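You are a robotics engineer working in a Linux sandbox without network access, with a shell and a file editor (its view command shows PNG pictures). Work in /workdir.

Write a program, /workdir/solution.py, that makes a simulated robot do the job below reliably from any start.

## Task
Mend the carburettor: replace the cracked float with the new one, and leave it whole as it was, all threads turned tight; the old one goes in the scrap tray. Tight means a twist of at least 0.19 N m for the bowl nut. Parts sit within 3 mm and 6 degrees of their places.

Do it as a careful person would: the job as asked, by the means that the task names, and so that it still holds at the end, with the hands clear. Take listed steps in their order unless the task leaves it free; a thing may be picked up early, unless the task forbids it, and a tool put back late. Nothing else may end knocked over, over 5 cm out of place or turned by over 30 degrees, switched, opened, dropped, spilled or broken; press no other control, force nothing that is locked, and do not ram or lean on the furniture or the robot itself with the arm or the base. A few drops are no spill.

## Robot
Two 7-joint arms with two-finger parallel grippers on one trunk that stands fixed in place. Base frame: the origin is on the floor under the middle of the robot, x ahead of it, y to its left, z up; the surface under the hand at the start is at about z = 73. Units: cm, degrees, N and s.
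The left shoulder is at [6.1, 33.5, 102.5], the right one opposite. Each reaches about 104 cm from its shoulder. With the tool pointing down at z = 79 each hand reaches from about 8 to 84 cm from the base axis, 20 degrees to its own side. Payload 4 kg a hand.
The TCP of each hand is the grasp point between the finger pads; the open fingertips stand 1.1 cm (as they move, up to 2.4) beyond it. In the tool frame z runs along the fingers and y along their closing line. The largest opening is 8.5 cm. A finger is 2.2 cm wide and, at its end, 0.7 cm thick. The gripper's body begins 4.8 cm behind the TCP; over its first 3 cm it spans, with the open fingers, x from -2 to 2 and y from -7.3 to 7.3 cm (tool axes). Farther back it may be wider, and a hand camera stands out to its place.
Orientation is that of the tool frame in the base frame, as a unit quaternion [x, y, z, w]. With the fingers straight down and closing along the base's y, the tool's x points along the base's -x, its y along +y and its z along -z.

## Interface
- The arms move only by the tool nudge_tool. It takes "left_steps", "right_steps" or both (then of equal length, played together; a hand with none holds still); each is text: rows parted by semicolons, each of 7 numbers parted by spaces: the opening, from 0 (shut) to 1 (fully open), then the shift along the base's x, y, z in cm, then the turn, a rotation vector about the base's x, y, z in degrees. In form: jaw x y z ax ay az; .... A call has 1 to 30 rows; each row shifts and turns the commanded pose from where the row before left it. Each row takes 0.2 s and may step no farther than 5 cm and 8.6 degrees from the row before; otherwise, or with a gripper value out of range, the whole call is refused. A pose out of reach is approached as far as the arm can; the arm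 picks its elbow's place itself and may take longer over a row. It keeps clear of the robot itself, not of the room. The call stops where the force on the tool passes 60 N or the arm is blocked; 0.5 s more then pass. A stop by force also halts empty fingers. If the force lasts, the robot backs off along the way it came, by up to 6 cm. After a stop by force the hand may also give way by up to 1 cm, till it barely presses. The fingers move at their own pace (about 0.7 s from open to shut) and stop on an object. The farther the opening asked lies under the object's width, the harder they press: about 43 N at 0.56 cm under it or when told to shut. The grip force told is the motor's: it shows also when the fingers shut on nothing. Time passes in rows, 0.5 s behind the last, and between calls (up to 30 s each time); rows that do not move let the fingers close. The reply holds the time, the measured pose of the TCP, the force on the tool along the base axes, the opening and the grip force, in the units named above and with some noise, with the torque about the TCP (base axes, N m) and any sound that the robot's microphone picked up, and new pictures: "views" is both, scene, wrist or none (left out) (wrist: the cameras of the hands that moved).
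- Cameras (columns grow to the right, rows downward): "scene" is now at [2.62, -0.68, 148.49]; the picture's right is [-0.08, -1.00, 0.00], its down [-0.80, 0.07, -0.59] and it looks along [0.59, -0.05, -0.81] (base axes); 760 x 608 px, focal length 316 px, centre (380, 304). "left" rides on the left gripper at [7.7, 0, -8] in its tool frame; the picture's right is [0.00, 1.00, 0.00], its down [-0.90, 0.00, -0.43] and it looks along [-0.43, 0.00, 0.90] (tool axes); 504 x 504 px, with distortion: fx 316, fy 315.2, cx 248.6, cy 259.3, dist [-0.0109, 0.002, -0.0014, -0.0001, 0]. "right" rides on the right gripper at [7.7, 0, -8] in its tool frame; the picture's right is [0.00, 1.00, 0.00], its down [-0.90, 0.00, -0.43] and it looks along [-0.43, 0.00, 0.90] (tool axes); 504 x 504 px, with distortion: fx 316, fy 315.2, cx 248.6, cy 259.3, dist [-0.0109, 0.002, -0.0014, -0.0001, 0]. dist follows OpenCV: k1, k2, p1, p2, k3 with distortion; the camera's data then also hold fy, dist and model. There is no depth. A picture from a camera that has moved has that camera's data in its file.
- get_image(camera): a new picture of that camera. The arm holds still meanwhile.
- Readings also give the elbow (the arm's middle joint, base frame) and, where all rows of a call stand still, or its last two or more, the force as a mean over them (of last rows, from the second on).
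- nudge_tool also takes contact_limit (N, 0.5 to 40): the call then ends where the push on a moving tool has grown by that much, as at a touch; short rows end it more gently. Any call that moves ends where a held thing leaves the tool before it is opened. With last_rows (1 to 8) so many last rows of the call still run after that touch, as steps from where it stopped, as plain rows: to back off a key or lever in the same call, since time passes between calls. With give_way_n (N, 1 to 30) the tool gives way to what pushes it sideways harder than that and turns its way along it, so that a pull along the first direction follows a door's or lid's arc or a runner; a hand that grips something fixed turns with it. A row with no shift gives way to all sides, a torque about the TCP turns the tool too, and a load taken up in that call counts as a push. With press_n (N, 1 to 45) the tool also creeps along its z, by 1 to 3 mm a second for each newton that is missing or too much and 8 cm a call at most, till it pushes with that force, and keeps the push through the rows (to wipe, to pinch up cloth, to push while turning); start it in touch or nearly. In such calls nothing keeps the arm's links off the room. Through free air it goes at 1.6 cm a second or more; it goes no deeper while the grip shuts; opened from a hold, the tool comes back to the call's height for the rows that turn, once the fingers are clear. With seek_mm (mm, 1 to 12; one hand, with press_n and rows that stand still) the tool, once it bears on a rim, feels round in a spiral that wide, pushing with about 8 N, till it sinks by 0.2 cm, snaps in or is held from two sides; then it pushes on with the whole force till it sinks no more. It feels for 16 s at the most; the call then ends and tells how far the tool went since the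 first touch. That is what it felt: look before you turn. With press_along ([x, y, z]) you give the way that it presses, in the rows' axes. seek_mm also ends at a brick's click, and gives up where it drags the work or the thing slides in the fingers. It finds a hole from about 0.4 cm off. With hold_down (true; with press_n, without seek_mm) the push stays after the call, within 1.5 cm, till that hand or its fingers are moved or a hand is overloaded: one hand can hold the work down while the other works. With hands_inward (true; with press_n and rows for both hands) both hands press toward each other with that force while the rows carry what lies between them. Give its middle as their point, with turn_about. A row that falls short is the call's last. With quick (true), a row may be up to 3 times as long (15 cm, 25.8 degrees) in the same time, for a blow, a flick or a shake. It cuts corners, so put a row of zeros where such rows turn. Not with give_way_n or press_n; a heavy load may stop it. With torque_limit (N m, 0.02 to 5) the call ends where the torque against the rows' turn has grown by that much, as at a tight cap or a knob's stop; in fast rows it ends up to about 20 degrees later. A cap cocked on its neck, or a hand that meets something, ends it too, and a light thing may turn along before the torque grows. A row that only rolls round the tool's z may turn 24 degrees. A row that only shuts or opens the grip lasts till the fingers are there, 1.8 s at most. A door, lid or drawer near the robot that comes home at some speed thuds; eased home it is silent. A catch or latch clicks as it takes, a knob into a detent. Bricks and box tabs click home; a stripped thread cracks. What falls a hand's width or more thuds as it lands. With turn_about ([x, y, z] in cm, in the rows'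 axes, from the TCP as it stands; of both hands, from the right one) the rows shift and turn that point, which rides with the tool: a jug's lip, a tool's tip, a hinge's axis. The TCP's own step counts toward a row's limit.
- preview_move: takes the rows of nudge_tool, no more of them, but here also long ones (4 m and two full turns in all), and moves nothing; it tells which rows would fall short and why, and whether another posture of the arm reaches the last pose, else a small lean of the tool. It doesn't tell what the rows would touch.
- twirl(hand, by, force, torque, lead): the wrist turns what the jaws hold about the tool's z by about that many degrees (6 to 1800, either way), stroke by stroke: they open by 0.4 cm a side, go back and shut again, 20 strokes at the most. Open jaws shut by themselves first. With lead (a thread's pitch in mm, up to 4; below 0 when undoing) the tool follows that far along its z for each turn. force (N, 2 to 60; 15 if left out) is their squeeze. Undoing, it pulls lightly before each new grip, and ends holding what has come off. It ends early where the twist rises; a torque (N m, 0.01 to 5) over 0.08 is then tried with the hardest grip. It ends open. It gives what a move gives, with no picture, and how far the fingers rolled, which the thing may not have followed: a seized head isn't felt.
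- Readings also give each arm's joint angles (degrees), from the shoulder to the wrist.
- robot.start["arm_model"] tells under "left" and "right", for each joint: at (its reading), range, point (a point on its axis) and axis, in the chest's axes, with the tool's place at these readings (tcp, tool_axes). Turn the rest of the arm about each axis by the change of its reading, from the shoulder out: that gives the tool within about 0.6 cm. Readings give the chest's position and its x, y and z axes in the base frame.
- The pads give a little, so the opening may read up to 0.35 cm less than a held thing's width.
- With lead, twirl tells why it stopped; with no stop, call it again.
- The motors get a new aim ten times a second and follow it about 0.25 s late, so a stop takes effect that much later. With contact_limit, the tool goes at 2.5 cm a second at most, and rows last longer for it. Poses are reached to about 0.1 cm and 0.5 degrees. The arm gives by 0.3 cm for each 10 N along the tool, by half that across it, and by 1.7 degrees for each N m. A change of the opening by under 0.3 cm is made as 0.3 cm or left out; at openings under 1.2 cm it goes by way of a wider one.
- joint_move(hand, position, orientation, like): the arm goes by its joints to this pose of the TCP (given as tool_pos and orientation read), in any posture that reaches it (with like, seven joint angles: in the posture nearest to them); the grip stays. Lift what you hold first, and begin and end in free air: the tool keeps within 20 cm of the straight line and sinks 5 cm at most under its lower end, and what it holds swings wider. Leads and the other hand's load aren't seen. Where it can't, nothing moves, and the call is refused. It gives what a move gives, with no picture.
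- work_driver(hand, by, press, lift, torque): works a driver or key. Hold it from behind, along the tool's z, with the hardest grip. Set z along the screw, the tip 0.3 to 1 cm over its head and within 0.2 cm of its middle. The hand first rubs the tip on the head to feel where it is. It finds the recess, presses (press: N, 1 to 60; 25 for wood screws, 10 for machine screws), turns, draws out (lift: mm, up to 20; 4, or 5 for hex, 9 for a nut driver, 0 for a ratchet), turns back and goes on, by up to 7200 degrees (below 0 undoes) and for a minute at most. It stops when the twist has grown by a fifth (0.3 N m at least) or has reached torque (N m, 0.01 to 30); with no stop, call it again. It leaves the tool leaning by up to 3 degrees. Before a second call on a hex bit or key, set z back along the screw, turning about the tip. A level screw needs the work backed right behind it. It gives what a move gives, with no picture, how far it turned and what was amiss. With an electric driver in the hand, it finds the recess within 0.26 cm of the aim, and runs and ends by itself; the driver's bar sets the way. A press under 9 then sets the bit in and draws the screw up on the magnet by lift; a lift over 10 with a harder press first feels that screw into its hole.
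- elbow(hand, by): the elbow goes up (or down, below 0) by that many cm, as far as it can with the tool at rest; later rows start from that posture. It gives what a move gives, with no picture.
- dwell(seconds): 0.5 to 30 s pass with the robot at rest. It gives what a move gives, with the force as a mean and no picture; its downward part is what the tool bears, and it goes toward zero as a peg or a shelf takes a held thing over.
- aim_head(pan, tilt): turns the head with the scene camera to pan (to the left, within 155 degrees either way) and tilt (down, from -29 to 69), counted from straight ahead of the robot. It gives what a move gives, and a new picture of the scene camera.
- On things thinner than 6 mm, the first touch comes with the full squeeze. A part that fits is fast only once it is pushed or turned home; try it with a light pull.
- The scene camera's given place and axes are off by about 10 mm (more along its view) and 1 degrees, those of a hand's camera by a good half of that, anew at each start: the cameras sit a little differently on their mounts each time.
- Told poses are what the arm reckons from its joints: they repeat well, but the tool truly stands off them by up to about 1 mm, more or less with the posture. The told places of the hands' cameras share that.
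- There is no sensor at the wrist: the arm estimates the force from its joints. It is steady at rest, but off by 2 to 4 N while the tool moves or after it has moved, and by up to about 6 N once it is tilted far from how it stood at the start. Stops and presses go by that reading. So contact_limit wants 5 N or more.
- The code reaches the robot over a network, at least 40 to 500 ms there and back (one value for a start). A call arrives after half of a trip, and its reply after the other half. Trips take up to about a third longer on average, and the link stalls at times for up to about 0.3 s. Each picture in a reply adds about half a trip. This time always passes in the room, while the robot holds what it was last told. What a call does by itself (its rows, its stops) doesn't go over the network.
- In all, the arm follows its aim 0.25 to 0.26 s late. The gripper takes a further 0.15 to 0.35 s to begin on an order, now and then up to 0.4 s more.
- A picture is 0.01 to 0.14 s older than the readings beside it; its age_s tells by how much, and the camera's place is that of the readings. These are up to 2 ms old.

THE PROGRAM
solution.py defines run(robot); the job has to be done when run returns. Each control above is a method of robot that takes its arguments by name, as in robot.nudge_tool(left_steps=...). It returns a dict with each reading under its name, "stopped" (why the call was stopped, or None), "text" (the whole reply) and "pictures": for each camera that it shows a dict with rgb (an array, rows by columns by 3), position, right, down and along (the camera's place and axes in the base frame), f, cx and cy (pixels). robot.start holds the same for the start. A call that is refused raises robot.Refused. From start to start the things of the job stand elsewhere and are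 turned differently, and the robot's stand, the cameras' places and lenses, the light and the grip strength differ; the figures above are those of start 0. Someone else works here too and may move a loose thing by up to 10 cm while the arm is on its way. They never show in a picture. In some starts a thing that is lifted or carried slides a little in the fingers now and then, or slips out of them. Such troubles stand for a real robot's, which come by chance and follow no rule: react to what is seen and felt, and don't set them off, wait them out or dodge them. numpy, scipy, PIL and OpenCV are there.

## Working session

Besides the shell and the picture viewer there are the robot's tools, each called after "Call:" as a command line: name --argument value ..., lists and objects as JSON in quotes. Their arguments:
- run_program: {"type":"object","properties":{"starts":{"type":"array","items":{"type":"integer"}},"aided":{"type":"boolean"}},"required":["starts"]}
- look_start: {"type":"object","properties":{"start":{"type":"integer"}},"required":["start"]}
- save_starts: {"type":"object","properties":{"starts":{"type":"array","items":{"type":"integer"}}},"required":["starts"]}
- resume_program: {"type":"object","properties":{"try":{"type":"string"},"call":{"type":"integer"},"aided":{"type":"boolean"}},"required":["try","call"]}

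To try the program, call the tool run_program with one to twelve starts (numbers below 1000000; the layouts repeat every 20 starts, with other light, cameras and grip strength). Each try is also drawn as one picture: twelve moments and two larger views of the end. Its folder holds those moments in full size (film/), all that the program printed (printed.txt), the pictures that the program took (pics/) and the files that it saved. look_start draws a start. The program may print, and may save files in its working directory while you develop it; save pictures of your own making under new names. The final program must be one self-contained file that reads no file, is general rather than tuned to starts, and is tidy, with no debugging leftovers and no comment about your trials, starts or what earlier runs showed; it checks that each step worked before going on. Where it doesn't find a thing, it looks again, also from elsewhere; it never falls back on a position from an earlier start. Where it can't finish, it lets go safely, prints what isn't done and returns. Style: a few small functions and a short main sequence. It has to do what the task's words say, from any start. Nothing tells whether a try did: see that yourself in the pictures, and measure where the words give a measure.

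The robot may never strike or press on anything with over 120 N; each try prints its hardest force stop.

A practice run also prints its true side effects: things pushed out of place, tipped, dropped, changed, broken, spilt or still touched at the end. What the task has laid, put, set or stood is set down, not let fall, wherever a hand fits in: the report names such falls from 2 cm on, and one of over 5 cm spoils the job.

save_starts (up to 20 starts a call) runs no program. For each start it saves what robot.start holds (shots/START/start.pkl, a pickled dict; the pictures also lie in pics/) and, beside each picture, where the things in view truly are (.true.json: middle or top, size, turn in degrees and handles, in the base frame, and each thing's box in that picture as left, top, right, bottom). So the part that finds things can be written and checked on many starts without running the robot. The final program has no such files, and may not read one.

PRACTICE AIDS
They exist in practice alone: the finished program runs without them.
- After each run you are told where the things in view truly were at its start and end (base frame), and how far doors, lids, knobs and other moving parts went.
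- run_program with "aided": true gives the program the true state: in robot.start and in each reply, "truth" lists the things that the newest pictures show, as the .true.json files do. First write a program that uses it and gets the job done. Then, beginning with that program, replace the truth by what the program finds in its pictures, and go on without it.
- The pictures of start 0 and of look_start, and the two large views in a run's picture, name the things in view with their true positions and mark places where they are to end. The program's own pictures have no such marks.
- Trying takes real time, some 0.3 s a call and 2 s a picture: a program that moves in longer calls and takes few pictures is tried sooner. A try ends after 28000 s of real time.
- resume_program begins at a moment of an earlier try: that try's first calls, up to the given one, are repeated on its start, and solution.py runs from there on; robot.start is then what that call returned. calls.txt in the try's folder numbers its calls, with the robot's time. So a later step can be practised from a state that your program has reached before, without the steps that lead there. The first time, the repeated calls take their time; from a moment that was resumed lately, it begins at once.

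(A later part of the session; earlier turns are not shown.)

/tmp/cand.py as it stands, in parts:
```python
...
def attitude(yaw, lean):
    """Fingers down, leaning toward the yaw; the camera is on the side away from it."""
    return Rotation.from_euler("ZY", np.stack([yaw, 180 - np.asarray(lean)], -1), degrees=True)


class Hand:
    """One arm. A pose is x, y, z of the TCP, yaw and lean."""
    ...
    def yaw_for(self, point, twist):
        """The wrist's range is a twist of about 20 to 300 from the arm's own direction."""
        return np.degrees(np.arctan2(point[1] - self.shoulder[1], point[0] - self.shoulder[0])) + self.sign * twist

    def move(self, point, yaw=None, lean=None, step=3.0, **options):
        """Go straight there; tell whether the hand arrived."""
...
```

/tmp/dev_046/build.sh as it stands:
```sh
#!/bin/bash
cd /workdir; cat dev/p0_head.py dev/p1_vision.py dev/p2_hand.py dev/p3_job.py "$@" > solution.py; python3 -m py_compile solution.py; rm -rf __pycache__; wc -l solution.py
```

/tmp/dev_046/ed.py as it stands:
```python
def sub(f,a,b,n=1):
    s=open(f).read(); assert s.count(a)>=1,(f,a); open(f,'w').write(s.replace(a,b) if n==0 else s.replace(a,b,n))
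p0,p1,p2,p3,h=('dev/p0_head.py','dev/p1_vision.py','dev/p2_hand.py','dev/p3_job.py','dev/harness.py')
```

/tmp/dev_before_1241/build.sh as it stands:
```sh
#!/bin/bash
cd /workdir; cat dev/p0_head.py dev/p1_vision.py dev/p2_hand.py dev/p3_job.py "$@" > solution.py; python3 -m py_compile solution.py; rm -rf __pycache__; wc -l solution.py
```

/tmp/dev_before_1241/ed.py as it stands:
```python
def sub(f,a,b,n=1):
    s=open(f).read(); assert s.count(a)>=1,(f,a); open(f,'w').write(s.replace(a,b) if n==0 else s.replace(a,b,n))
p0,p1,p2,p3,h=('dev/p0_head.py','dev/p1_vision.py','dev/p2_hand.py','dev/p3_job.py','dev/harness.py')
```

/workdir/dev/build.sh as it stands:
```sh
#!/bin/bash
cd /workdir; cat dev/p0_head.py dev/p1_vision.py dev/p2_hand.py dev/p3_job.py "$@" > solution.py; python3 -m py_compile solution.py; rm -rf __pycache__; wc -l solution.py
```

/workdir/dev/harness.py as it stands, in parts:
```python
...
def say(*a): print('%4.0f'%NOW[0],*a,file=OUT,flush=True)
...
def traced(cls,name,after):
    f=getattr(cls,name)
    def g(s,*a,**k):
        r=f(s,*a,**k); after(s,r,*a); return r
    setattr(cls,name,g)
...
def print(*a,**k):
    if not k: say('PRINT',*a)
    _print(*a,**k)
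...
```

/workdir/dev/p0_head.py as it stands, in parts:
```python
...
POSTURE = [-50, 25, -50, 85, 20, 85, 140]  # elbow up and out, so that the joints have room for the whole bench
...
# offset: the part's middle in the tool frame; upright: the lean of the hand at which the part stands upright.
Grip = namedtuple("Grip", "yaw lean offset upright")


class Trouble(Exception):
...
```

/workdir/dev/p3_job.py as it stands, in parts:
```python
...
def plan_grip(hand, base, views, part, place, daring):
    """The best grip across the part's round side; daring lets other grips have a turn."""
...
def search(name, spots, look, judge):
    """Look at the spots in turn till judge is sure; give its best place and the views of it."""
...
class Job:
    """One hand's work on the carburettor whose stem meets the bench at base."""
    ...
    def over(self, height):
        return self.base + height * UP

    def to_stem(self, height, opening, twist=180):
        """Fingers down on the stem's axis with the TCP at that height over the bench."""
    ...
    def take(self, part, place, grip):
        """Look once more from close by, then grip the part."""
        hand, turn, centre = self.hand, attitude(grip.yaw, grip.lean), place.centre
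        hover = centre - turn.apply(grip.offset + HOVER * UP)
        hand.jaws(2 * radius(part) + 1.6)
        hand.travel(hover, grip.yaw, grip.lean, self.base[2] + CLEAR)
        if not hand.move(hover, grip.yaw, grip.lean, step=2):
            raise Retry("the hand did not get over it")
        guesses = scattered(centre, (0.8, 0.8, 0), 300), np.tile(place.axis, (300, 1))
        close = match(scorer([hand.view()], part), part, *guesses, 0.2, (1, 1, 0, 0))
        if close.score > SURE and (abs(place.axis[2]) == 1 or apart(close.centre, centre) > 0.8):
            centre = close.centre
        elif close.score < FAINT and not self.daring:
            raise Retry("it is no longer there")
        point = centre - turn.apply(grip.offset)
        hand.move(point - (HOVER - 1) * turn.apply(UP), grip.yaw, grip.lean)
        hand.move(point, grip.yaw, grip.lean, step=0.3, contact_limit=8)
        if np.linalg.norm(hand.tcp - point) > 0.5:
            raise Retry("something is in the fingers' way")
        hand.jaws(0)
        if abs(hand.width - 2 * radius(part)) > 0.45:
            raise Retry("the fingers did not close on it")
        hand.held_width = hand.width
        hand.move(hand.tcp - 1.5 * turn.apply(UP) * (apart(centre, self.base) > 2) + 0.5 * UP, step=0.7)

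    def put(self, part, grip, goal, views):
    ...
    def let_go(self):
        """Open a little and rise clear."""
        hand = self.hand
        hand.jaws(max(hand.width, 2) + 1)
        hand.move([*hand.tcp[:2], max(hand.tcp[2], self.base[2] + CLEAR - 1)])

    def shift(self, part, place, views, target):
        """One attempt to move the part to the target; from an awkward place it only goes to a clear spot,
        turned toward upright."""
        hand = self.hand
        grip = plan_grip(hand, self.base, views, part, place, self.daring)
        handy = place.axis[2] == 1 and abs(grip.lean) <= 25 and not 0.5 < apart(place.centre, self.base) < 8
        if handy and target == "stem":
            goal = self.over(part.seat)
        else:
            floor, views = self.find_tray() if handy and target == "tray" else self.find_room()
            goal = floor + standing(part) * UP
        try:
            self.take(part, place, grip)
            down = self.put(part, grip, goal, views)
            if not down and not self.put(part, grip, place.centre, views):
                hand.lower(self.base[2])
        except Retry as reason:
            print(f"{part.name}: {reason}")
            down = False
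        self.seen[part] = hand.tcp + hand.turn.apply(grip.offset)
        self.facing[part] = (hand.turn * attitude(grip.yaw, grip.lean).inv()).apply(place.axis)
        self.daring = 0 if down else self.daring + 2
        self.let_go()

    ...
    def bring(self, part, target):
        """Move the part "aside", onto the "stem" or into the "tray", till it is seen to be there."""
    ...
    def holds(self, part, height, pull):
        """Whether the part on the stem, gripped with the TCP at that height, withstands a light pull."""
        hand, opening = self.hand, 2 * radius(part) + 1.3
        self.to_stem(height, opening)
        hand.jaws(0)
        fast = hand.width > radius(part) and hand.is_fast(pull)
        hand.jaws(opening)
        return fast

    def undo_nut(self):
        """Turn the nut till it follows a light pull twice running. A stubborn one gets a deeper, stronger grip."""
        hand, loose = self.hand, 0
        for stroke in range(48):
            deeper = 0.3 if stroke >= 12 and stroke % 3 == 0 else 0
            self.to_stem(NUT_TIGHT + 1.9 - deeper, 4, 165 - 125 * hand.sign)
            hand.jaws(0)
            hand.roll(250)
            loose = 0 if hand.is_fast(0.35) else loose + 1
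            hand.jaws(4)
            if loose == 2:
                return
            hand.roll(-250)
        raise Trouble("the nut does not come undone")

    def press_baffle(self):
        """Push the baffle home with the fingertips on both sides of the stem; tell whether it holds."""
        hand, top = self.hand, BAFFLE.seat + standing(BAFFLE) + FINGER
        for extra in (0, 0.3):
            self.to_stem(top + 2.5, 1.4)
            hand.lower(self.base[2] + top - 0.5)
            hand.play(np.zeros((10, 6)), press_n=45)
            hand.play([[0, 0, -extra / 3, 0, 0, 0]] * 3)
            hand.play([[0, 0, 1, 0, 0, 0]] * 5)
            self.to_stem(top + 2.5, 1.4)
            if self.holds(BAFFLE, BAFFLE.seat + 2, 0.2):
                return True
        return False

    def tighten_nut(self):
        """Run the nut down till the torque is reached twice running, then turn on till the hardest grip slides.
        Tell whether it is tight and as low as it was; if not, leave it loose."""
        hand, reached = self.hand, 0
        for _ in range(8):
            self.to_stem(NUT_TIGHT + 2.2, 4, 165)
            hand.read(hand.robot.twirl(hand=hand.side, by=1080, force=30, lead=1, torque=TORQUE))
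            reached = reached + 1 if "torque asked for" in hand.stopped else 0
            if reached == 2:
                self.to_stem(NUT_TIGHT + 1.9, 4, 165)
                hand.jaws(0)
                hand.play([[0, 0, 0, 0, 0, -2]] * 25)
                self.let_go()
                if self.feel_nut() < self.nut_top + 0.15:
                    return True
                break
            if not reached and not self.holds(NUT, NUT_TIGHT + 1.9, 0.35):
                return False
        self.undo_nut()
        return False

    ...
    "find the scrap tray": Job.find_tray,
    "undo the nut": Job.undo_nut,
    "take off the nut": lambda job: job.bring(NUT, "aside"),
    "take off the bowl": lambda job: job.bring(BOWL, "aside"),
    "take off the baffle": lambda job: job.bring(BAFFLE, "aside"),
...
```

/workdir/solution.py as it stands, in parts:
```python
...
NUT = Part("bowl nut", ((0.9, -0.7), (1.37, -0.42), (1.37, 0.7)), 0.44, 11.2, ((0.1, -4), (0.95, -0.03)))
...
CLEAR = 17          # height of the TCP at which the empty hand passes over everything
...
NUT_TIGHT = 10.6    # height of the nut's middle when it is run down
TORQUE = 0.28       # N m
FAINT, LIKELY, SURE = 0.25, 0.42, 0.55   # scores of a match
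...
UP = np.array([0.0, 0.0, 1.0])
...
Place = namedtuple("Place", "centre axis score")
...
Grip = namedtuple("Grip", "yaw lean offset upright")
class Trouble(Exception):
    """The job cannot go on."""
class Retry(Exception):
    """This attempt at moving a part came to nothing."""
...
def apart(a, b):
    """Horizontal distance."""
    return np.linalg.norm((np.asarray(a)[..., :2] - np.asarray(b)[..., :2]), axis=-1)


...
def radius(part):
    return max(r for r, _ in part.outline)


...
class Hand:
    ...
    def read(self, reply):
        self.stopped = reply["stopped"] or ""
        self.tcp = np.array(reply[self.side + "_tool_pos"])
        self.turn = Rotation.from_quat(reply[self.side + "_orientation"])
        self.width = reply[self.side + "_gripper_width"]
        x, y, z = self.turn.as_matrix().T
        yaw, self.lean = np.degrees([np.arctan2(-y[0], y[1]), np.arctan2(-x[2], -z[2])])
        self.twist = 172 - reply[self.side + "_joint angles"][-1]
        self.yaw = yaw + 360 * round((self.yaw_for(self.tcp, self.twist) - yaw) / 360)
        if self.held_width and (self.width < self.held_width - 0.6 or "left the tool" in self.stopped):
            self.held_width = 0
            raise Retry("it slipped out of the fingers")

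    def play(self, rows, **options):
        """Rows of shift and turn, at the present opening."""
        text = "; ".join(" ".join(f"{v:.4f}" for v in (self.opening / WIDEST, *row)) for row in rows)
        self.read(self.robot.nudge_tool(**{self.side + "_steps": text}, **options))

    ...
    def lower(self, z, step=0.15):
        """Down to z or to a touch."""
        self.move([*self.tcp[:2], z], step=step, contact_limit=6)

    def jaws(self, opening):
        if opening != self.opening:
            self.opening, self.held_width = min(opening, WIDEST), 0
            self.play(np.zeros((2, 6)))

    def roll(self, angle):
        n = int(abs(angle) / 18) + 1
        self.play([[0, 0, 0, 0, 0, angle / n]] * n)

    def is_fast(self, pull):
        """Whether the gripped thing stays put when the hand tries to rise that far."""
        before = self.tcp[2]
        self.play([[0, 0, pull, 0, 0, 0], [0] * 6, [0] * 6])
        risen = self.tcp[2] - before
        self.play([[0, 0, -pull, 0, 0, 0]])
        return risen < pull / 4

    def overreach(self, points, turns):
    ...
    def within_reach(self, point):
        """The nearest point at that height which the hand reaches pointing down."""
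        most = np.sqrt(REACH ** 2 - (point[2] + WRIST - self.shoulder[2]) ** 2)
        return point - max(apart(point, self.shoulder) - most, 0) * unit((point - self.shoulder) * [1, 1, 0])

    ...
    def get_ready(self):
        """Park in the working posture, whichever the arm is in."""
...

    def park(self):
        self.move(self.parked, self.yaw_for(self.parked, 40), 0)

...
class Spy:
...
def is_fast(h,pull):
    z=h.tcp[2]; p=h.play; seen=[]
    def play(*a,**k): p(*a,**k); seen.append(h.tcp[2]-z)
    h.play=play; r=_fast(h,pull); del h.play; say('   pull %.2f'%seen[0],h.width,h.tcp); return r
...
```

Call:
resume_program --try "069_start56610" --call 467

```text
start 56610: the program crashed; ended at 1226 s after 2 calls; force stops 0; side effects: none; picture: runs/071_start56610/film.png
truly, at the start (base frame, cm): new float middle [78.0, 2.7, 74.0], turned 159.0 degrees; float bowl middle [64.2, 5.0, 80.7], turned -90.0 degrees; bowl nut middle [64.2, 5.0, 83.6], turned -90.0 degrees; scrap tray top [76.2, 17.0, 73.4], turned -90.0 degrees; variator boss middle [61.7, -16.0, 74.9], turned -90.0 degrees; plate slide middle [67.2, -15.8, 73.8], turned -90.0 degrees; flange nut middle [62.9, 31.0, 74.8], turned -90.0 degrees; stem seal middle [62.9, 35.5, 74.8], turned -90.0 degrees; plate slide middle [71.7, -15.8, 73.8], turned -90.0 degrees; roller weight middle [61.7, -40.0, 74.7], turned -90.0 degrees; spring seat middle [62.9, 40.3, 75.2], turned -90.0 degrees
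truly, at the end (base frame, cm): new float middle [64.1, 5.0, 80.1], turned -154.0 degrees; float bowl middle [64.2, 5.0, 80.7], turned -89.0 degrees; bowl nut middle [64.2, 5.0, 83.6], turned -116.0 degrees; cracked float middle [76.1, 17.0, 74.4], turned -108.0 degrees; scrap tray top [76.2, 17.0, 73.4], turned -90.0 degrees; scrap tray middle [76.2, 17.0, 74.2], turned -90.0 degrees; variator boss middle [61.7, -16.0, 74.9], turned -90.0 degrees; plate slide middle [67.2, -15.8, 73.8], turned -90.0 degrees; plate slide middle [71.7, -15.8, 73.8], turned -90.0 degrees; plate slide middle [76.2, -15.8, 73.8], turned -90.0 degrees; flange nut middle [62.9, 31.0, 74.8], turned -90.0 degrees; leaflet middle [94.7, 6.1, 86.3], turned -89.0 degrees; rocker carrier middle [74.5, 33.2, 75.1], turned -90.0 degrees; outer valve spring middle [68.6, 35.0, 75.9], turned -90.0 degrees; stem seal middle [62.9, 35.5, 74.8], turned -90.0 degrees; roller weight middle [61.7, -49.0, 74.7], turned -90.0 degrees
t: 1225.1
left_tool_pos: [64.2, 4.98, 85.38]
left_orientation: [0.89, -0.455, 0.018, 0.002]
left_ft_force: [0.7, -1.1, 0.4]
left_mean force: [0.81, -1.0, 0.32]
left_ft_torque: [-0.06, 0.02, 0.02]
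left_gripper_width: 3.77
left_gripper_force: 0.1
left_joint angles: [3.8, 83.9, -103.9, 55.0, -86.2, -103.0, 175.2]
left_elbow: [47.8, 31.51, 107.6]
right_tool_pos: [44.99, -52.01, 105.99]
right_orientation: [0.539, 0.842, 0.0, 0.0]
right_ft_force: [-1.1, 0.8, -2.1]
right_mean force: [-1.11, 0.77, -2.14]
right_ft_torque: [0.07, -0.27, -0.39]
right_gripper_width: 8.52
right_gripper_force: 0.2
right_joint angles: [-54.5, 22.3, -42.2, 82.2, 14.9, 81.2, 127.0]
right_elbow: [14.5, -46.11, 141.62]
left joints allow a turn about the tool's z of: [0.0, -350.0]
chest position: [0.0, -0.01, 102.46]
chest axes: [[1.0, 0.0, 0.0], [0.0, 1.0, 0.0], [0.0, 0.0, 1.0]]
head pan, tilt: [10.2, 47.0]

Traceback (most recent call last):
  File "solution.py", line 890, in run
    try: (main if 'main' in globals() else _run)(Spy(robot))
         ~~~~~~~~~~~~~~~~~~~~~~~~~~~~~~~~~~~~~~~^^^^^^^^^^^^
  File "solution.py", line 909, in main
    print(robot.preview_move(left_steps='0 0 0 1 0 0 15')['text'])
          ~~~~~~~~~~~~~~~~~~^^^^^^^^^^^^^^^^^^^^^^^^^^^^^
  File "solution.py", line 840, in f
    R=Rotation.from_quat(rep[sd+'_orientation']).as_matrix()
                         ~~~^^^^^^^^^^^^^^^^^^^
KeyError: 'left_orientation'
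```

```bash
cd /workdir && grep -n "twirl" -r dev --include=*.py | grep -v final_v | cut -c1-220; python3 - <<'E'
import glob,re,numpy as np
for f in sorted(glob.glob('runs/*/calls.log')):
    Q=[];Z=[]
    for l in open(f):
        m=re.search(r'z \[([^\]]*)\] w .* q \[([^\]]*)\]',l)
        if m: Q.append([float(x) for x in m[2].split(',')]); Z.append([float(x) for x in m[1].split()])
    if len(Q)<5: continue
    Q=np.array(Q);Z=np.array(Z); down=np.hypot(*Z.T)<.1
    if Q[:,5].min()<20 or np.abs(Q[:,2]).max()>95: print(f[5:-10],len(Q),'q6min',Q[:,5].min(),'q6min down',Q[down,5].min(),'|q3|max',np.abs(Q[:,2]).max(),'|q7|max',np.abs(Q[:,6]).max())
print(len(glob.glob('runs/*/calls.log')))
E
```

```text
dev/e1.py:19:        h.read(robot.twirl(hand='left',by=-1080,force=40,lead=-1)); h.resync(); st('twirl'); print(h.reply['text'][-40:].split('\n'))
dev/p3_job.py:355:            hand.read(hand.robot.twirl(hand=hand.side, by=1080, force=30, lead=1, torque=TORQUE))
dev/mech.py:103:            r=robot.twirl(hand=h.side,by=1200,force=30,lead=1,torque=.35); h.read(r); h.resync(); shot(h,'twirl')
dev/mech.py:104:            print('twirl',h.tcp[2],C('bowl nut')[2],T['bowl nut']['yaw'],(h.stopped or '')[:20],end='; ')
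dev/x_retwist.py:10:        job.to_stem(NUT_TIGHT+2.2,4,165); hand.read(robot.twirl(hand=hand.side,by=90,force=30,lead=1,torque=torque)); out+=[(torque,hand.stopped[:110],yaw())]
060_start6212 371 q6min 44.9 q6min down 44.9 |q3|max 98.7 |q7|max 172.4
060_start7011 351 q6min 52.5 q6min down 52.5 |q3|max 98.8 |q7|max 165.8
068_start7004 578 q6min 1.0 q6min down 25.4 |q3|max 78.8 |q7|max 169.6
068_start7010 575 q6min -4.9 q6min down 46.8 |q3|max 100.7 |q7|max 175.2
068_start7015 599 q6min -28.0 q6min down 33.7 |q3|max 70.8 |q7|max 168.7
068_start7016 682 q6min 2.2 q6min down 23.3 |q3|max 77.2 |q7|max 169.7
070_start54408 449 q6min 15.8 q6min down 31.8 |q3|max 68.7 |q7|max 148.6
070_start56610 421 q6min -48.8 q6min down 42.2 |q3|max 93.3 |q7|max 160.7
90
```

```bash
cd /workdir && grep -l "twirl" runs/0[0-2]*/printed.txt runs/0[0-2]*/solution.py 2>/dev/null | head -20; grep -h -i "twirl\|came off\|holding" runs/0[0-2]*/printed.txt | cut -c1-300 | sort | uniq -c | sort -rn | head -30
```

```text
runs/018_start2/printed.txt
runs/019_start1/printed.txt
runs/019_start3/printed.txt
runs/019_start4/printed.txt
runs/019_start5/printed.txt
runs/019_start8/printed.txt
runs/003_start0/solution.py
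runs/012_start0/solution.py
runs/016_start1/solution.py
runs/016_start2/solution.py
runs/017_start1/solution.py
runs/017_start2/solution.py
runs/018_start1/solution.py
runs/018_start2/solution.py
runs/019_start1/solution.py
runs/019_start3/solution.py
runs/019_start4/solution.py
runs/019_start5/solution.py
runs/019_start6/solution.py
runs/019_start7/solution.py
      1 twirl 89.21 73.8 4.0 the jaws are shut, a; t 483.7
      1 twirl 85.87 83.9 176.0 ; twirl 85.7 83.8 -179.0 ; twirl 85.6 83.6 -19.0 the twist at the wri; t 639.6
      1 twirl 85.85 [0.  0.  0.3] 126.0 None est position: [-0.01, -0.0, 102.5]
      1 twirl 85.84 84.0 -171.0 ; twirl 85.61 83.8 -170.0 ; twirl 85.34 83.6 -16.0 the twist at the wri; t 655.6
      1 twirl 85.84 83.9 143.0 ; twirl 85.64 83.7 140.0 ; twirl 85.58 83.6 -20.0 the twist at the wri; t 620.4
      1 twirl 85.81 83.9 122.0 ; twirl 85.62 83.7 119.0 ; twirl 85.54 83.6 -23.0 the twist at the wri; t 563.1
      1 twirl 85.76 [0.  0.  0.1] 120.0 None 
      1 twirl 85.59 [0. 0. 0.] -26.0 the twist at the wrist rose to the torque asked for 
```

```bash
cd /workdir && cat dev/e1.py; cut -c1-400 runs/003_start0/printed.txt | head -40; sed -n 40,75p dev/mech.py
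```

```text
np.set_printoptions(precision=2,suppress=True,linewidth=200)
def run(robot):
    ax=np.array([t['centre'][:2] for t in robot.start['truth'] if t['name']=='bowl nut'][0])
    def nut():
        t=[t for t in robot.get_image(camera=h.side)['truth'] if t['name']=='bowl nut'][0]; return t['centre'][2],t['yaw']
    def yaw(): y=h.turn.as_matrix()[:,1]; return round(np.degrees(np.arctan2(-y[0],y[1])))
    L,R=Hand(robot,'left'),Hand(robot,'right')
    for h in (L,R): h.move([32,h.sign*45,108,h.pose[3],0])
    h=L; az=h.bearing(ax); Y=az+180*h.sign
    h.move([*ax,108,Y,0]); h.move([*ax,85.5,Y,0])
    def st(tag): print(tag,round(h.pose[3]),yaw(),h.tcp-[*ax,85.5],h.width,np.round(h.reply['left_joint angles']),nut(),h.stopped, 'short' in h.reply['text'])
    st('start')
    for k in range(2):
        z=85.5+.072*k; h.jaws(3.9); h.move([*ax,z,az+160*h.sign-130,0],swing=18); st('back'); h.jaws(0); h.move([*ax,z+.07,az+160*h.sign+130,0],swing=18); st('undo')
    print(h.reply['text'][:300])
    h.jaws(3.9); h.move([*ax,85.6,az+160,0],swing=18)
    for k in range(3):
        h.read(robot.twirl(hand='left',by=-1080,force=40,lead=-1)); h.resync(); st('twirl'); print(h.reply['text'][-40:].split('\n'))
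        if h.stopped: break
go [ 46. -10.  85.] -> [45.9  -9.97 84.96] [ 0.   -0.11  0.  ] w 8.53 F [ 0.3 -0.3 -0.5] None
go [ 46.  -10.   76.2] -> [ 46.02 -10.    76.23] [ 0.   -0.11 -0.11] w 8.53 F [0.1 1.  1.5] None
8.5 8.53 [46.04 -9.99 74.05] [1.2 2.2 1.4] stopped in row 25 (right hand): the force on the tool changed by as much as was asked; the commanded pose now lies on the row's line, as far along as the tool got
go [ 46.  -10.   76.2] -> [ 45.97 -10.07  76.21] [ 0.   -0.11 -0.11] w 5.44 F [ 0.9  0.6 -0.3] None
5.4 5.44 [46.02 -9.97 75.02] [1.7 0.9 1.2] stopped in row 16 (right hand): the force on the tool changed by as much as was asked; the commanded pose now lies on the row's line, as far along as the tool got
go [ 46.  -10.   76.2] -> [ 45.95 -10.09  76.19] [-0.11  0.    0.46] w 4.05 F [ 0.4  1.9 -0.1] None
4.0 4.05 [ 45.98 -10.04  75.25] [0.8 1.4 0.9] stopped in row 13 (right hand): the force on the tool changed by as much as was asked; the commanded pose now lies on the row's line, as far along as the tool got
go [ 46.  -10.   76.2] -> [ 46.01 -10.06  76.14] [0. 0. 0.] w 2.86 F [ 1.6  1.5 -0.6] None
2.8 2.86 [46.02 -9.99 75.37] [0.3 1.5 0.6] stopped in row 11 (right hand): the force on the tool changed by as much as was asked; the commanded pose now lies on the row's line, as far along as the tool got
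go [ 46.  -10.   76.2] -> [ 45.99 -10.01  76.22] [0. 0. 0.] w 1.53 F [ 0.1 -0.2 -0.2] None
1.5 1.53 [ 45.96 -10.08  75.42] [-0.3 -0.5  0.5] stopped in row 12 (right hand): the force on the tool changed by as much as was asked; the commanded pose now lies on the row's line, as far along as the tool got
go [ 46.  -10.   76.2] -> [46.01 -9.97 76.21] [0. 0. 0.] w 0.0 F [ 0.8  0.2 -0.7] None
0 0.0 [46.   -9.93 75.4 ] [0.4 1.1 1.6] stopped in row 12 (right hand): the force on the tool changed by as much as was asked; the commanded pose now lies on the row's line, as far along as the tool got
go [ 46. -10.  92.] -> [ 45.96 -10.04  92.06] [ 0.   -0.11  0.  ] w 4.25 F [0.9 1.  0.6] None
go [59.2 -5.  92. ] -> [59.34 -4.94 91.97] [0.   0.34 0.  ] w 4.25 F [-0.1 -0.2 -0.5] None
go [59.2 -5.  85.6] -> [59.19 -5.06 85.55] [0.11 0.11 0.  ] w 4.25 F [0.5 1.4 0.8] None
go [59.2 -5.  85.6] -> [59.13 -4.96 85.66] [ 0.   -0.34  0.  ] w 4.25 F [0.6 0.4 0.5] None
t: 87.9
right_tool_pos: [59.16, -5.03, 85.74]
right_orientation: [0.009, 1.0, -0.005, 0.003]
right_ft_force: [1.5, 1.1, 0.5]
right_mean force: [1.35, 1.22, 0.42]
right_ft_torque: [-0.22, 0.17, 0.07]
right_gripper_width: 4.11
right_gripper_force: 0.0
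right_joint angles: [8.6, 56.7, -45.3, 65.5, 39.3, 72.4, 127.4]
right_elbow: [40.6, -28.49, 126.0]
fingers rolled: -360.0
strokes: 3
   T {'name': 'new float', 'centre': [70.4, -9.2, 74.0], 'size': [4.0, 4.0, 2.1], 'yaw': 51.0, 'tilt': 0, 'foot_top_z': [73.0, 75.1]}
   T {'name': 'float bowl', 'centre': [59.2, -5.0, 80.7], 'size': [5.4, 5.4, 4.4], 'yaw': -90.0, 'tilt': 0, 'foot_top_z': [78.5, 82.9]}
   T {'name': 'bowl nut', 'centre': [59.2, -5.0, 83.6], 'size': [2.8, 2.8, 1.4], 'yaw': -121.0, 'tilt': 0, 'foot_top_z': [82.9, 84.3]}
t: 153.0
right_tool_pos: [59.18, -5.02, 85.81]
right_orientation: [0.007, 1.0, 0.002, 0.005]
right_ft_force: [1.0, 1.8, 2.5]
right_mean force: [0.87, 1.66, 2.5]
right_ft_torque: [-0.23, 0.23, 0.02]
right_gripper_width: 4.11
right_gripper_force: 0.0
    def inhand(n,tag):
        shot(h,'hand %s %s'%(tag,n)); o=h.turn.inv().apply(C(n)-h.tcp); return o
    def take(n):
        look(n); c=C(n); p=P[n]; onstem=np.linalg.norm(c[:2]-ax)<.5
        if 40<T[n]['tilt']<140: print('TILTED',n,c-[*ax,73],T[n]['tilt']); raise Trouble('tilted')
        yaw=Y if onstem else h.bearing(c)+180*h.sign
        if not onstem and np.linalg.norm(c[:2]-ax)<14:
            a=np.degrees(np.arctan2(*(c[:2]-ax)[::-1])); 
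            if abs((a-yaw+180)%360-180)<60: yaw+=-70*h.sign
        lean=lean_for(c+[0,0,2],yaw) if n!='cracked float' else lean_for(C('scrap tray')+[0,0,3],yaw); h.jaws(p['w']+1.6)
        tcp=c-attitude(yaw,lean).apply([0,0,p['g']])+[0,0,-lean*.015]
        goto(tcp+[0,0,p['h']/2+2],yaw,lean); shot(h,'hover '+n)
        if np.linalg.norm(C(n)-c)>.3: print('moved before hover',n); return take(n)
        h.move(np.r_[tcp,yaw,lean],step=1); h.jaws(0); held(n,'grip'); o0=inhand(n,'grip')
        h.move([*tcp[:2],(85.2 if onstem else 74.5)+p['h']/2+p['g'],yaw,lean],step=1.5); held(n,'lift')
        return lean,o0
    def carry(n,xy,yaw,lean,z):
        h.move([*xy,z,yaw,lean]); held(n,'carry')
    def down(n,z,**k):
        h.move([*h.pose[:2],z,*h.pose[3:]],step=.15,contact_limit=k.get('f',6))
        if h.stopped and 'left the' in h.stopped: held(n,'down')
    def retry(f,n,*a):
        for k in range(4):
            try: return f(n,*a)
            except Trouble as e:
                if str(e)!='slip': raise
                rise(); h.jaws(8.5); look(n); print('   landed',C(n)-[*ax,73],'tilt',T[n]['tilt'])
        raise Trouble('too many')
    def park(n,xy,floor=73):
        p=P[n]; lean,o0=take(n); z=85.2+p['h']/2+p['g']; yaw=h.pose[3]
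        rise(z); held(n,'rise'); carry(n,xy,h.bearing(xy)+180*h.sign,lean,z)
        h.move([*xy,floor+2.7+p['h']/2+p['g'],h.pose[3],lean]); held(n,'sink')
        o=inhand(n,'low')
        if np.linalg.norm(o-o0)>.15 or T[n]['tilt']>2: print('slide',n,o-o0,T[n]['tilt'])
        down(n,floor+1.5); h.jaws(p['w']+1.2); rise()
    def mount(n):
```

```bash
cd /workdir && python3 - <<'E'
import glob,pickle,numpy as np,re
np.set_printoptions(precision=2,suppress=True,linewidth=200)
rows=[]
for f in sorted(glob.glob('runs/*/dev.txt')):
    E=[]
    for l in open(f):
        m=re.search(r'(part|hover) \d+ .* (\d\.\d\d) \[.*tilt (\d+) err \[(.*)\] (\d+)',l)
        if m and float(m[2])>.6 and m[5]=='0': E.append(np.array(m[4].split(),float))
    if len(E)>8: rows.append((np.hypot(*np.median(E,0)[:2]),f[5:-8],np.median(E,0)))
rows.sort(key=lambda r:-r[0])
print(len(rows),np.percentile([r[0] for r in rows],[25,50,75,90]))
for r in rows[:12]: print('%.2f'%r[0],r[1],r[2])
import collections
c=collections.Counter()
for f in sorted(glob.glob('runs/*/dev.txt')):
    P=[l.split() for l in open(f) if ' pull ' in l]
    s=[p[2] for p in P if float(p[3])>2.5][:18]
    s=[x for x in s if abs(float(x))>.03]
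    if s: print(f[5:-8],s,end='; ')
E
```

```text
55 [0.08 0.11 0.17 0.22]
0.29 046_start288 [0.17 0.23 0.01]
0.27 070_start54408 [-0.27  0.01  0.01]
0.26 068_start7015 [-0.17 -0.21  0.04]
0.22 032_start10 [-0.17  0.14  0.15]
0.22 060_start6616 [0.17 0.14 0.04]
0.22 046_start351 [-0.15  0.16  0.11]
0.21 046_start162 [-0.07  0.2  -0.03]
0.20 060_start2505 [-0.17 -0.1   0.04]
0.19 034_start19 [-0.11  0.16  0.02]
0.19 034_start16 [0.18 0.05 0.04]
0.18 070_start56610 [ 0.11 -0.15  0.04]
0.17 068_start7016 [ 0.17 -0.05  0.03]
021_start0 ['0.09', '0.05', '0.12', '0.05', '0.05', '0.05', '0.07', '0.13', '0.04']; 022_start0 ['0.19', '0.07']; 023_start0 ['0.05', '0.15']; 023_start1 ['0.11', '0.07']; 023_start2 ['0.19', '0.16']; 028_start3 ['0.15', '0.08']; 028_start4 ['0.07', '0.16']; 028_start5 ['0.16', '0.04', '0.12', '0.15']; 028_start6 ['0.11', '0.15']; 028_start7 ['0.14', '0.20']; 030_start7 ['0.31']; 031_start10 ['0.19', '0.24']; 031_start11 ['0.28', '0.33']; 031_start8 ['0.16', '0.21', '0.36', '0.20']; 031_start9 ['0.23', '0.27']; 033_start10 ['0.16', '0.31']; 033_start11 ['0.24', '0.25']; 033_start12 ['0.25', '0.32']; 033_start9 ['0.16', '0.29']; 034_start0 ['0.21', '0.25']; 034_start1 ['0.31', '0.21']; 034_start13 ['0.32', '0.31']; 034_start15 ['0.23', '0.24']; 034_start16 ['0.27', '0.28']; 034_start17 ['0.18', '0.29']; 034_start18 ['0.21', '0.23']; 034_start19 ['0.09', '0.27']; 034_start2 ['0.25', '0.28']; 034_start3 ['0.31', '0.23']; 034_start8 ['0.33', '0.26']; 046_start120 ['0.22', '0.26']; 046_start141 ['0.23', '0.22']; 046_start162 ['0.22', '0.29']; 046_start183 ['0.21', '0.23']; 046_start204 ['0.10', '0.21']; 046_start225 ['0.24', '0.23']; 046_start246 ['0.18', '0.25']; 046_start267 ['0.14', '0.23']; 046_start288 ['0.17', '0.23']; 046_start309 ['0.25', '0.37']; 046_start330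 ['0.31', '0.34']; 046_start351 ['0.07', '0.21', '0.12']; 060_start2505 ['0.22', '0.17']; 060_start2606 ['0.21', '0.30']; 060_start6212 ['0.22', '0.25']; 060_start6616 ['0.17', '0.19']; 060_start7011 ['0.13', '0.24']; 060_start7034 ['0.18', '0.12']; 060_start7071 ['0.25', '0.25']; 060_start7076 ['0.16', '0.20']; 068_start7004 ['0.25', '0.26', '0.35', '0.32', '0.32']; 068_start7010 ['0.09', '0.22']; 068_start7012 ['0.12', '0.25']; 068_start7015 ['0.17', '0.25']; 068_start7016 ['0.34', '0.24', '0.33', '0.30', '0.31', '0.30']; 068_start7019 ['0.25', '0.21']; 070_start54408 ['0.28', '0.27']; 070_start56610 ['0.09', '0.23']; 
```

```bash
cd /workdir && cat > dev/x.py <<'E'


def main(robot):
    hand=Hand(robot,'left'); hand.opening=hand.width
    hand.move([*hand.tcp[:2],hand.tcp[2]+4]); print(hand.stopped,hand.tcp,hand.yaw)
    print(hand.move([45,hand.tcp[1],106],lean=0),hand.tcp,robot.rep['left_joint angles'])
    turn = attitude(hand.yaw_for(hand.parked, 40), 0).as_quat()
    try:
        r=robot.joint_move(hand='left', position=hand.parked.tolist(), orientation=turn.tolist(), like=POSTURE)
        print(r['text'][:400])
    except robot.Refused as e: print('refused',e)
E
dev/build.sh dev/harness.py dev/x.py
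```

```text
912 solution.py
```

Call:
resume_program --try "069_start56610" --call 467

```text
start 56610: the program ran to its end; ended at 1240 s after 3 calls; force stops 0; side effects: none; picture: runs/072_start56610/film.png
truly, at the start (base frame, cm): new float middle [78.0, 2.7, 74.0], turned 159.0 degrees; float bowl middle [64.2, 5.0, 80.7], turned -90.0 degrees; bowl nut middle [64.2, 5.0, 83.6], turned -90.0 degrees; scrap tray top [76.2, 17.0, 73.4], turned -90.0 degrees; variator boss middle [61.7, -16.0, 74.9], turned -90.0 degrees; plate slide middle [67.2, -15.8, 73.8], turned -90.0 degrees; flange nut middle [62.9, 31.0, 74.8], turned -90.0 degrees; stem seal middle [62.9, 35.5, 74.8], turned -90.0 degrees; plate slide middle [71.7, -15.8, 73.8], turned -90.0 degrees; roller weight middle [61.7, -40.0, 74.7], turned -90.0 degrees; spring seat middle [62.9, 40.3, 75.2], turned -90.0 degrees
truly, at the end (base frame, cm): float bowl middle [64.2, 5.0, 80.7], turned -89.0 degrees; bowl nut middle [64.2, 5.0, 83.6], turned -116.0 degrees; cracked float middle [76.1, 17.0, 74.4], turned -108.0 degrees; scrap tray top [76.2, 17.0, 73.4], turned -90.0 degrees; roller weight middle [61.7, -49.0, 74.7], turned -90.0 degrees; roller weight middle [61.7, -44.5, 74.7], turned -90.0 degrees; spring seat middle [62.9, 62.7, 75.2], turned -90.0 degrees; roller weight middle [61.7, -40.0, 74.7], turned -90.0 degrees; spring seat middle [62.9, 40.3, 75.2], turned -90.0 degrees; lapped cylinder head middle [69.0, 51.6, 80.6], turned -90.0 degrees; roller weight middle [66.7, -49.0, 74.7], turned -90.0 degrees; roller holder middle [64.2, -44.5, 73.5], turned -90.0 degrees; roller weight middle [66.7, -44.5, 74.7], turned -90.0 degrees; inner valve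 spring middle [68.6, 62.7, 75.9], turned -90.0 degrees; roller weight middle [66.7, -40.0, 74.7], turned -90.0 degrees; inner valve spring middle [68.6, 40.3, 75.9], turned -90.0 degrees
 [64.2   4.98 85.37] 125.856951546485
True [ 44.9    5.05 106.  ] [-0.6, 54.8, -99.0, 72.9, -122.4, -106.7, 154.0]
t: 1239.4
left_tool_pos: [45.0, 52.04, 106.07]
left_orientation: [-0.54, 0.842, 0.0, -0.001]
left_ft_force: [0.8, -1.8, 0.6]
left_ft_torque: [0.34, -0.14, 0.21]
left_gripper_width: 3.77
left_gripper_force: 0.1
left_joint angles: [-54.5, 22.4, -42.2, 81.9, 15.0, 81.5, 126.8]
left_elbow: [14.49, 46.1, 141.59]
right_tool_pos: [44.99, -52.0, 105.99]
right_orientation: [0.539, 0.842, 0.0, 0.0]
right_ft
```

```bash
cd /workdir && awk '$2>=645 && $2<=715' runs/070_start56610/calls.log | sed -e 's/{} -> //' -e 's/ T \[[^]]*\]//' -e 's/ F \[[^]]*\]//' | cut -c1-200; python3 - <<'E'
import glob,re,numpy as np
R=[]
for f in sorted(glob.glob('runs/*/calls.log')):
    for l in open(f):
        m=re.search(r"-> \[([^\]]*)\] yaw (\S+) z \[([^\]]*)\] w .* q \[([^\]]*)\]",l)
        if m:
            p=np.array(m[1].split(),float); q=np.array(m[4].split(','),float); yaw=float(m[2])
            best=None
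            for sg in (1,-1):
                # side from the shoulder joint: try both, keep the better
                tw=sg*(yaw-np.degrees(np.arctan2(p[1]-33.5*sg,p[0]-6.1)))
                e=[((tw-(172-q[6]-c*q[4]))+180)%360-180 for c in (0,.5,.7,1)]
                if best is None or abs(e[2])<abs(best[2]): best=e
            R.append(best+[q[5]])
R=np.array(R); print(len(R)); print(np.percentile(np.abs(R[:,:4]),[50,99,99.9,100],axis=0).round())
E
```

```text
278 647 nudge 17 j8.50 [  0.86   1.92  -0.09  -0.06   0.17 120.15] [69.2   8.12 89.78] yaw -93 z [-0. -0.] w 8.52 q [37.3, 69.5, 75.6, 35.9, -66.8, 98.6, -89.1] 
280 653 nudge 7 j8.50 [-20.4   -1.3    0.21   0.24  -0.11 -10.89] [48.85  6.75 90.15] yaw -104 z [ 0. -0.] w 8.52 q [71.7, 59.1, 85.6, 89.6, -59.2, 86.4, -60.0] 
282 657 nudge 16 j8.50 [   0.9    -3.26   -0.16    0.09    0.06 -119.84] [49.83  3.59 89.92] yaw 136 z [ 0. -0.] w 8.52 q [66.3, 48.5, 62.3, 83.9, -43.7, 73.8, 44.3] 
284 662 nudge 16 j8.50 [  -3.44    0.75    0.07    0.11    0.02 -119.83] [46.25  4.39 89.91] yaw 16 z [-0.   -0.01] w 8.52 q [56.5, 35.6, 34.6, 90.8, -22.8, 60.6, 148.4] 
286 664 nudge 2 j5.60 [0. 0. 0. 0. 0. 0.] [46.27  4.4  89.92] yaw 16 z [-0.   -0.01] w 5.64 q [56.6, 35.7, 34.7, 90.7, -22.8, 60.7, 148.2] 
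287 670 nudge 25 j5.60 [ 29.3   -2.65   0.07 -17.89  -5.26 180.46] [75.49  1.55 89.92] yaw -164 z [0.48 0.14] w 5.64 q [55.6, 70.7, 77.8, 51.5, -55.8, 65.2, -24.4] 
288 672 nudge 6 j5.60 [  0.08   0.2  -10.39   0.24  -0.1    0.31] [75.59  1.77 79.52] yaw -163 z [0.48 0.15] w 5.64 q [56.5, 78.6, 74.7, 55.8, -59.6, 56.2, -24.3] 
290 674 nudge 1 j5.60 [ 0.45  0.14 -0.86 -0.46 -0.06 -0.23] [76.03  1.96 78.72] yaw -164 z [0.48 0.14] w 5.64 q [55.8, 79.0, 73.8, 55.8, -60.3, 55.1, -23.3] 
291 678 nudge 12 j5.60 [ 1.69  0.45 -3.09  0.13 -0.11  0.28] {'contact_limit': 8} -> [77.71  2.42 75.46] yaw -163 z [0.48 0.14] w 5.64 q [53.1, 82.3, 72.7, 51.9, -60.5, 53.4, -25.6] 
292 680 nudge 2 j0.00 [0. 0. 0. 0. 0. 0.] [77.7   2.45 75.57] yaw -163 z [0.48 0.14] w 3.91 q [53.1, 82.2, 72.6, 51.9, -60.5, 53.4, -25.5] 
293 681 nudge 3 j0.00 [-0.72 -0.22  1.8   0.14  0.04  0.  ] [76.99  2.2  77.36] yaw -163 z [0.48 0.14] w 3.91 q [54.3, 80.3, 72.7, 53.7, -59.6, 54.1, -24.9] 
294 684 nudge 4 j0.00 [ 0.    0.   11.37  0.14  0.04  0.  ] [77.03  2.24 88.61] yaw -163 z [0.48 0.14] w 3.91 q [53.4, 72.4, 77.6, 49.1, -56.5, 64.7, -25.2] 
295 687 nudge 11 j0.00 [-28.17  11.43   0.12   0.16   0.25 -41.76] [48.88 13.66 88.77] yaw 155 z [ 0.45 -0.21] w 3.91 q [66.5, 28.4, 57.9, 128.3, -84.5, 27.0, 82.2] 
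296 689 nudge 3 j0.00 [-0.02  0.01 -8.14  0.07 -0.03  0.  ] [48.86 13.7  80.69] yaw 155 z [ 0.46 -0.21] w 3.91 q [61.5, 43.5, 53.7, 132.6, -116.1, 36.6, 109.3] 
297 694 nudge 23 j0.00 [ 0.    0.   -5.66 -0.15  0.07  0.  ] {'contact_limit': 6} -> [48.84 13.68 75.57] yaw 155 z [ 0.46 -0.21] w 3.91 q [60.4, 54.4, 52.7, 133.3, -126.7, 45.3, 115.1] stopped in row 
298 696 nudge 2 j4.91 [0. 0. 0. 0. 0. 0.] [48.86 13.67 75.57] yaw 155 z [ 0.46 -0.21] w 4.92 q [60.4, 54.4, 52.7, 133.2, -126.7, 45.3, 115.1] 
299 698 nudge 5 j4.91 [ 0.    0.   13.42 -0.13  0.06  0.  ] [48.73 13.59 88.85] yaw 155 z [ 0.45 -0.21] w 4.92 q [68.4, 29.3, 60.7, 128.4, -84.8, 28.8, 82.3] 
300 701 nudge 2 j8.50 [0. 0. 0. 0. 0. 0.] [48.83 13.67 88.97] yaw 155 z [ 0.45 -0.21] w 8.52 q [68.3, 29.2, 60.8, 128.2, -84.3, 28.9, 82.0] 
301 702 nudge 1 j8.50 [ 0.    0.    1.02  0.17 -0.08  0.  ] [48.78 13.67 89.96] yaw 155 z [ 0.45 -0.21] w 8.52 q [69.7, 27.8, 62.2, 127.6, -79.8, 28.7, 77.8] 
302 706 nudge 18 j8.50 [  -1.44   -0.98    0.03   24.02   -0.04 -129.97] [47.38 12.7  90.05] yaw 25 z [-0. -0.] w 8.52 q [53.3, 33.4, 42.2, 97.5, -25.7, 59.2, 153.0] 
304 711 nudge 17 j8.50 [  3.42  -0.31  -0.06   0.19   0.03 120.53] [50.8  12.47 89.98] yaw 145 z [0. 0.] w 8.52 q [62.6, 48.5, 70.1, 91.5, -47.1, 74.1, 49.8] 
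306 715 nudge 16 j8.50 [ -1.48   3.06   0.01  -0.15   0.13 119.93] [49.34 15.5  89.99] yaw -95 z [ 0. -0.] w 8.52 q [65.9, 62.0, 93.3, 96.9, -62.0, 89.7, -53.7] 
7059
[[ 24.   9.   8.  10.]
 [ 62.  46.  43.  41.]
 [141.  81.  61.  60.]
 [155. 112.  95.  69.]]
```

```bash
cd /workdir && python3 - <<'E'
exec(open('dev/ed.py').read())
sub(p2,'''        self.width = reply[self.side + "_gripper_width"]
''','''        self.width = reply[self.side + "_gripper_width"]
        self.joints = reply[self.side + "_joint angles"]
''')
sub(p2,'''self.twist = 172 - reply[self.side + "_joint angles"][-1]''','''self.twist = 172 - self.joints[4] - self.joints[6]''')
sub(p2,'''    def roll(self, angle):''','''    def grasp(self, width):
        """Shut on a thing of that width; from then on its loss is noticed."""
        self.jaws(0)
        if abs(self.width - width) > 0.45:
            raise Retry("the fingers did not close on it")
        self.held_width = self.width

    def roll(self, angle):''')
sub(p2,'''        """Whether the gripped thing stays put when the hand tries to rise that far."""
        before = self.tcp[2]
        self.play([[0, 0, pull, 0, 0, 0], [0] * 6, [0] * 6])
        risen = self.tcp[2] - before
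        self.play([[0, 0, -pull, 0, 0, 0]])
        return risen < pull / 4
''','''        """Whether the gripped thing stays put when the hand tries to rise that far; if so, the pull is eased."""
        before = self.tcp[2]
        self.play([[0, 0, pull, 0, 0, 0], [0] * 6, [0] * 6])
        fast = self.tcp[2] - before < pull / 4
        if fast:
            self.play([[0, 0, -pull, 0, 0, 0]])
        return fast
''')
sub(p2,'''    def park(self):''','''    def straighten(self):
        """Point the fingers down. If leaning has flipped the wrist over, where it has no room to turn, undo that."""
        self.move(self.within_reach(self.tcp), lean=0)
        if self.joints[5] < 0:
            self.move([self.parked[0], self.tcp[1], self.parked[2]])
            self.get_ready()

    def park(self):''')
sub(p3,'''        hand.jaws(0)
        if abs(hand.width - 2 * radius(part)) > 0.45:
            raise Retry("the fingers did not close on it")
        hand.held_width = hand.width
        hand.move(hand.tcp - 1.5 * turn.apply(UP) * (apart(centre, self.base) > 2) + 0.5 * UP, step=0.7)
''','''        hand.grasp(2 * radius(part))
        hand.move(hand.tcp - 1.5 * turn.apply(UP) * (apart(centre, self.base) > 2) + 0.5 * UP, step=0.7)

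    def unscrew(self):
        """Turn the nut till it follows two light pulls, and keep hold. A stubborn one gets a deeper, stronger grip."""
        hand = self.hand
        for stroke in range(48):
            deeper = 0.3 if stroke >= 12 and stroke % 3 == 0 else 0
            self.to_stem(NUT_GRIP - deeper, 4, 165 - 125 * hand.sign)
            hand.grasp(2 * radius(NUT))
            hand.roll(250)
            if not (hand.is_fast(0.35) or hand.is_fast(0.35)):
                return
            hand.jaws(4)
            hand.roll(-250)
        raise Trouble("the nut does not come undone")
''')
sub(p3,'''        hand.move([*hand.tcp[:2], max(hand.tcp[2], self.base[2] + CLEAR - 1)])
''','''        hand.move([*hand.tcp[:2], max(hand.tcp[2], self.base[2] + CLEAR)])
        hand.straighten()
''')
sub(p3,'''        grip = plan_grip(hand, self.base, views, part, place, self.daring)
        handy =''','''        screwed = part is NUT and apart(place.centre, self.base) < 0.5 and place.centre[2] < self.over(NUT.seat)[2] + 0.3
        if screwed:
            place = place._replace(centre=self.over(NUT.seat))
            grip = Grip(0, 0, (NUT_GRIP - NUT.seat) * UP, 0)
        else:
            grip = plan_grip(hand, self.base, views, part, place, self.daring)
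        handy =''')
sub(p3,'''            self.take(part, place, grip)
            down =''','''            if screwed:
                self.unscrew()
            else:
                self.take(part, place, grip)
            down =''')
s=open(p3).read(); a=s.index('    def undo_nut(self):'); b=s.index('    def press_baffle')
s=s[:a]+'''    def take_off_nut(self):
        self.shift(NUT, Place(self.over(NUT_TIGHT), UP, 1), self.whole, "aside")
        self.bring(NUT, "aside")

'''+s[b:]
s=s.replace('NUT_TIGHT + 1.9','NUT_GRIP').replace('NUT_TIGHT + 2.2','NUT_GRIP + 0.3')
open(p3,'w').write(s)
sub(p3,'''        fast = hand.width > radius(part) and hand.is_fast(pull)
''','''        fast = hand.width > radius(part) and hand.is_fast(pull)
        if not fast:
            hand.lower(self.base[2] + height)
''')
sub(p3,'''        self.undo_nut()
        return False''','''        self.take_off_nut()
        return False''')
sub(p3,'''    "undo the nut": Job.undo_nut,
    "take off the nut": lambda job: job.bring(NUT, "aside"),
''','''    "take off the nut": Job.take_off_nut,
''')
sub(p0,'''TORQUE =''','''NUT_GRIP = 12.5     # height of the TCP that turns it
TORQUE =''')
E
grep -n "def shift" -A36 dev/p3_job.py; dev/build.sh; awk 'length>120' solution.py
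```

```text
282:    def shift(self, part, place, views, target):
283-        """One attempt to move the part to the target; from an awkward place it only goes to a clear spot,
284-        turned toward upright."""
285-        hand = self.hand
286-        screwed = part is NUT and apart(place.centre, self.base) < 0.5 and place.centre[2] < self.over(NUT.seat)[2] + 0.3
287-        if screwed:
288-            place = place._replace(centre=self.over(NUT.seat))
289-            grip = Grip(0, 0, (NUT_GRIP - NUT.seat) * UP, 0)
290-        else:
291-            grip = plan_grip(hand, self.base, views, part, place, self.daring)
292-        handy = place.axis[2] == 1 and abs(grip.lean) <= 25 and not 0.5 < apart(place.centre, self.base) < 8
293-        if handy and target == "stem":
294-            goal = self.over(part.seat)
295-        else:
296-            floor, views = self.find_tray() if handy and target == "tray" else self.find_room()
297-            goal = floor + standing(part) * UP
298-        try:
299-            if screwed:
300-                self.unscrew()
301-            else:
302-                self.take(part, place, grip)
303-            down = self.put(part, grip, goal, views)
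304-            if not down and not self.put(part, grip, place.centre, views):
305-                hand.lower(self.base[2])
306-        except Retry as reason:
307-            print(f"{part.name}: {reason}")
308-            down = False
309-        self.seen[part] = hand.tcp + hand.turn.apply(grip.offset)
310-        self.facing[part] = (hand.turn * attitude(grip.yaw, grip.lean).inv()).apply(place.axis)
311-        self.daring = 0 if down else self.daring + 2
312-        self.let_go()
313-
314-    def is_at(self, part, place, target):
315-        """Whether the part sits upright on its seat, or lies aside or in the tray."""
316-        off_stem, lowest = apart(place.centre, self.base), place.centre[2] - standing(part, place.axis)
317-        if target == "stem":
318-            return place.axis[2] == 1 and off_stem < 0.4 and place.centre[2] < self.base[2] + part.seat + 0.45
850 solution.py
        screwed = part is NUT and apart(place.centre, self.base) < 0.5 and place.centre[2] < self.over(NUT.seat)[2] + 0.3
```

```bash
cd /workdir && python3 - <<'E'
exec(open('dev/ed.py').read())
s=open(p3).read(); a=s.index('        hand = self.hand\n        screwed ='); b=s.index('        handy =')
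s=s[:a]+'''        hand = self.hand
        screwed = part is NUT and np.linalg.norm(place.centre - self.over(NUT_TIGHT)) < 0.9
        grip = SCREW_GRIP if screwed else plan_grip(hand, self.base, views, part, place, self.daring)
'''+s[b:]
open(p3,'w').write(s)
sub(p3,'Place(self.over(NUT_TIGHT), UP, 1)','Place(self.over(NUT.seat), UP, 1)')
sub(p0,'''Grip = namedtuple("Grip", "yaw lean offset upright")
''','''Grip = namedtuple("Grip", "yaw lean offset upright")
SCREW_GRIP = Grip(0, 0, (NUT_GRIP - NUT.seat) * UP, 0)
''')
sub(h,'''def run(robot):
    try''','''STEPS["measure the carburettor"]=Job.measure
traced(Hand,'get_ready',lambda s,r:say('get_ready',s.side) if NOW[0]>40 else 0)
def run(robot):
    try''')
E
dev/build.sh dev/harness.py; awk 'length>120' dev/p*.py
```

```text
927 solution.py
```

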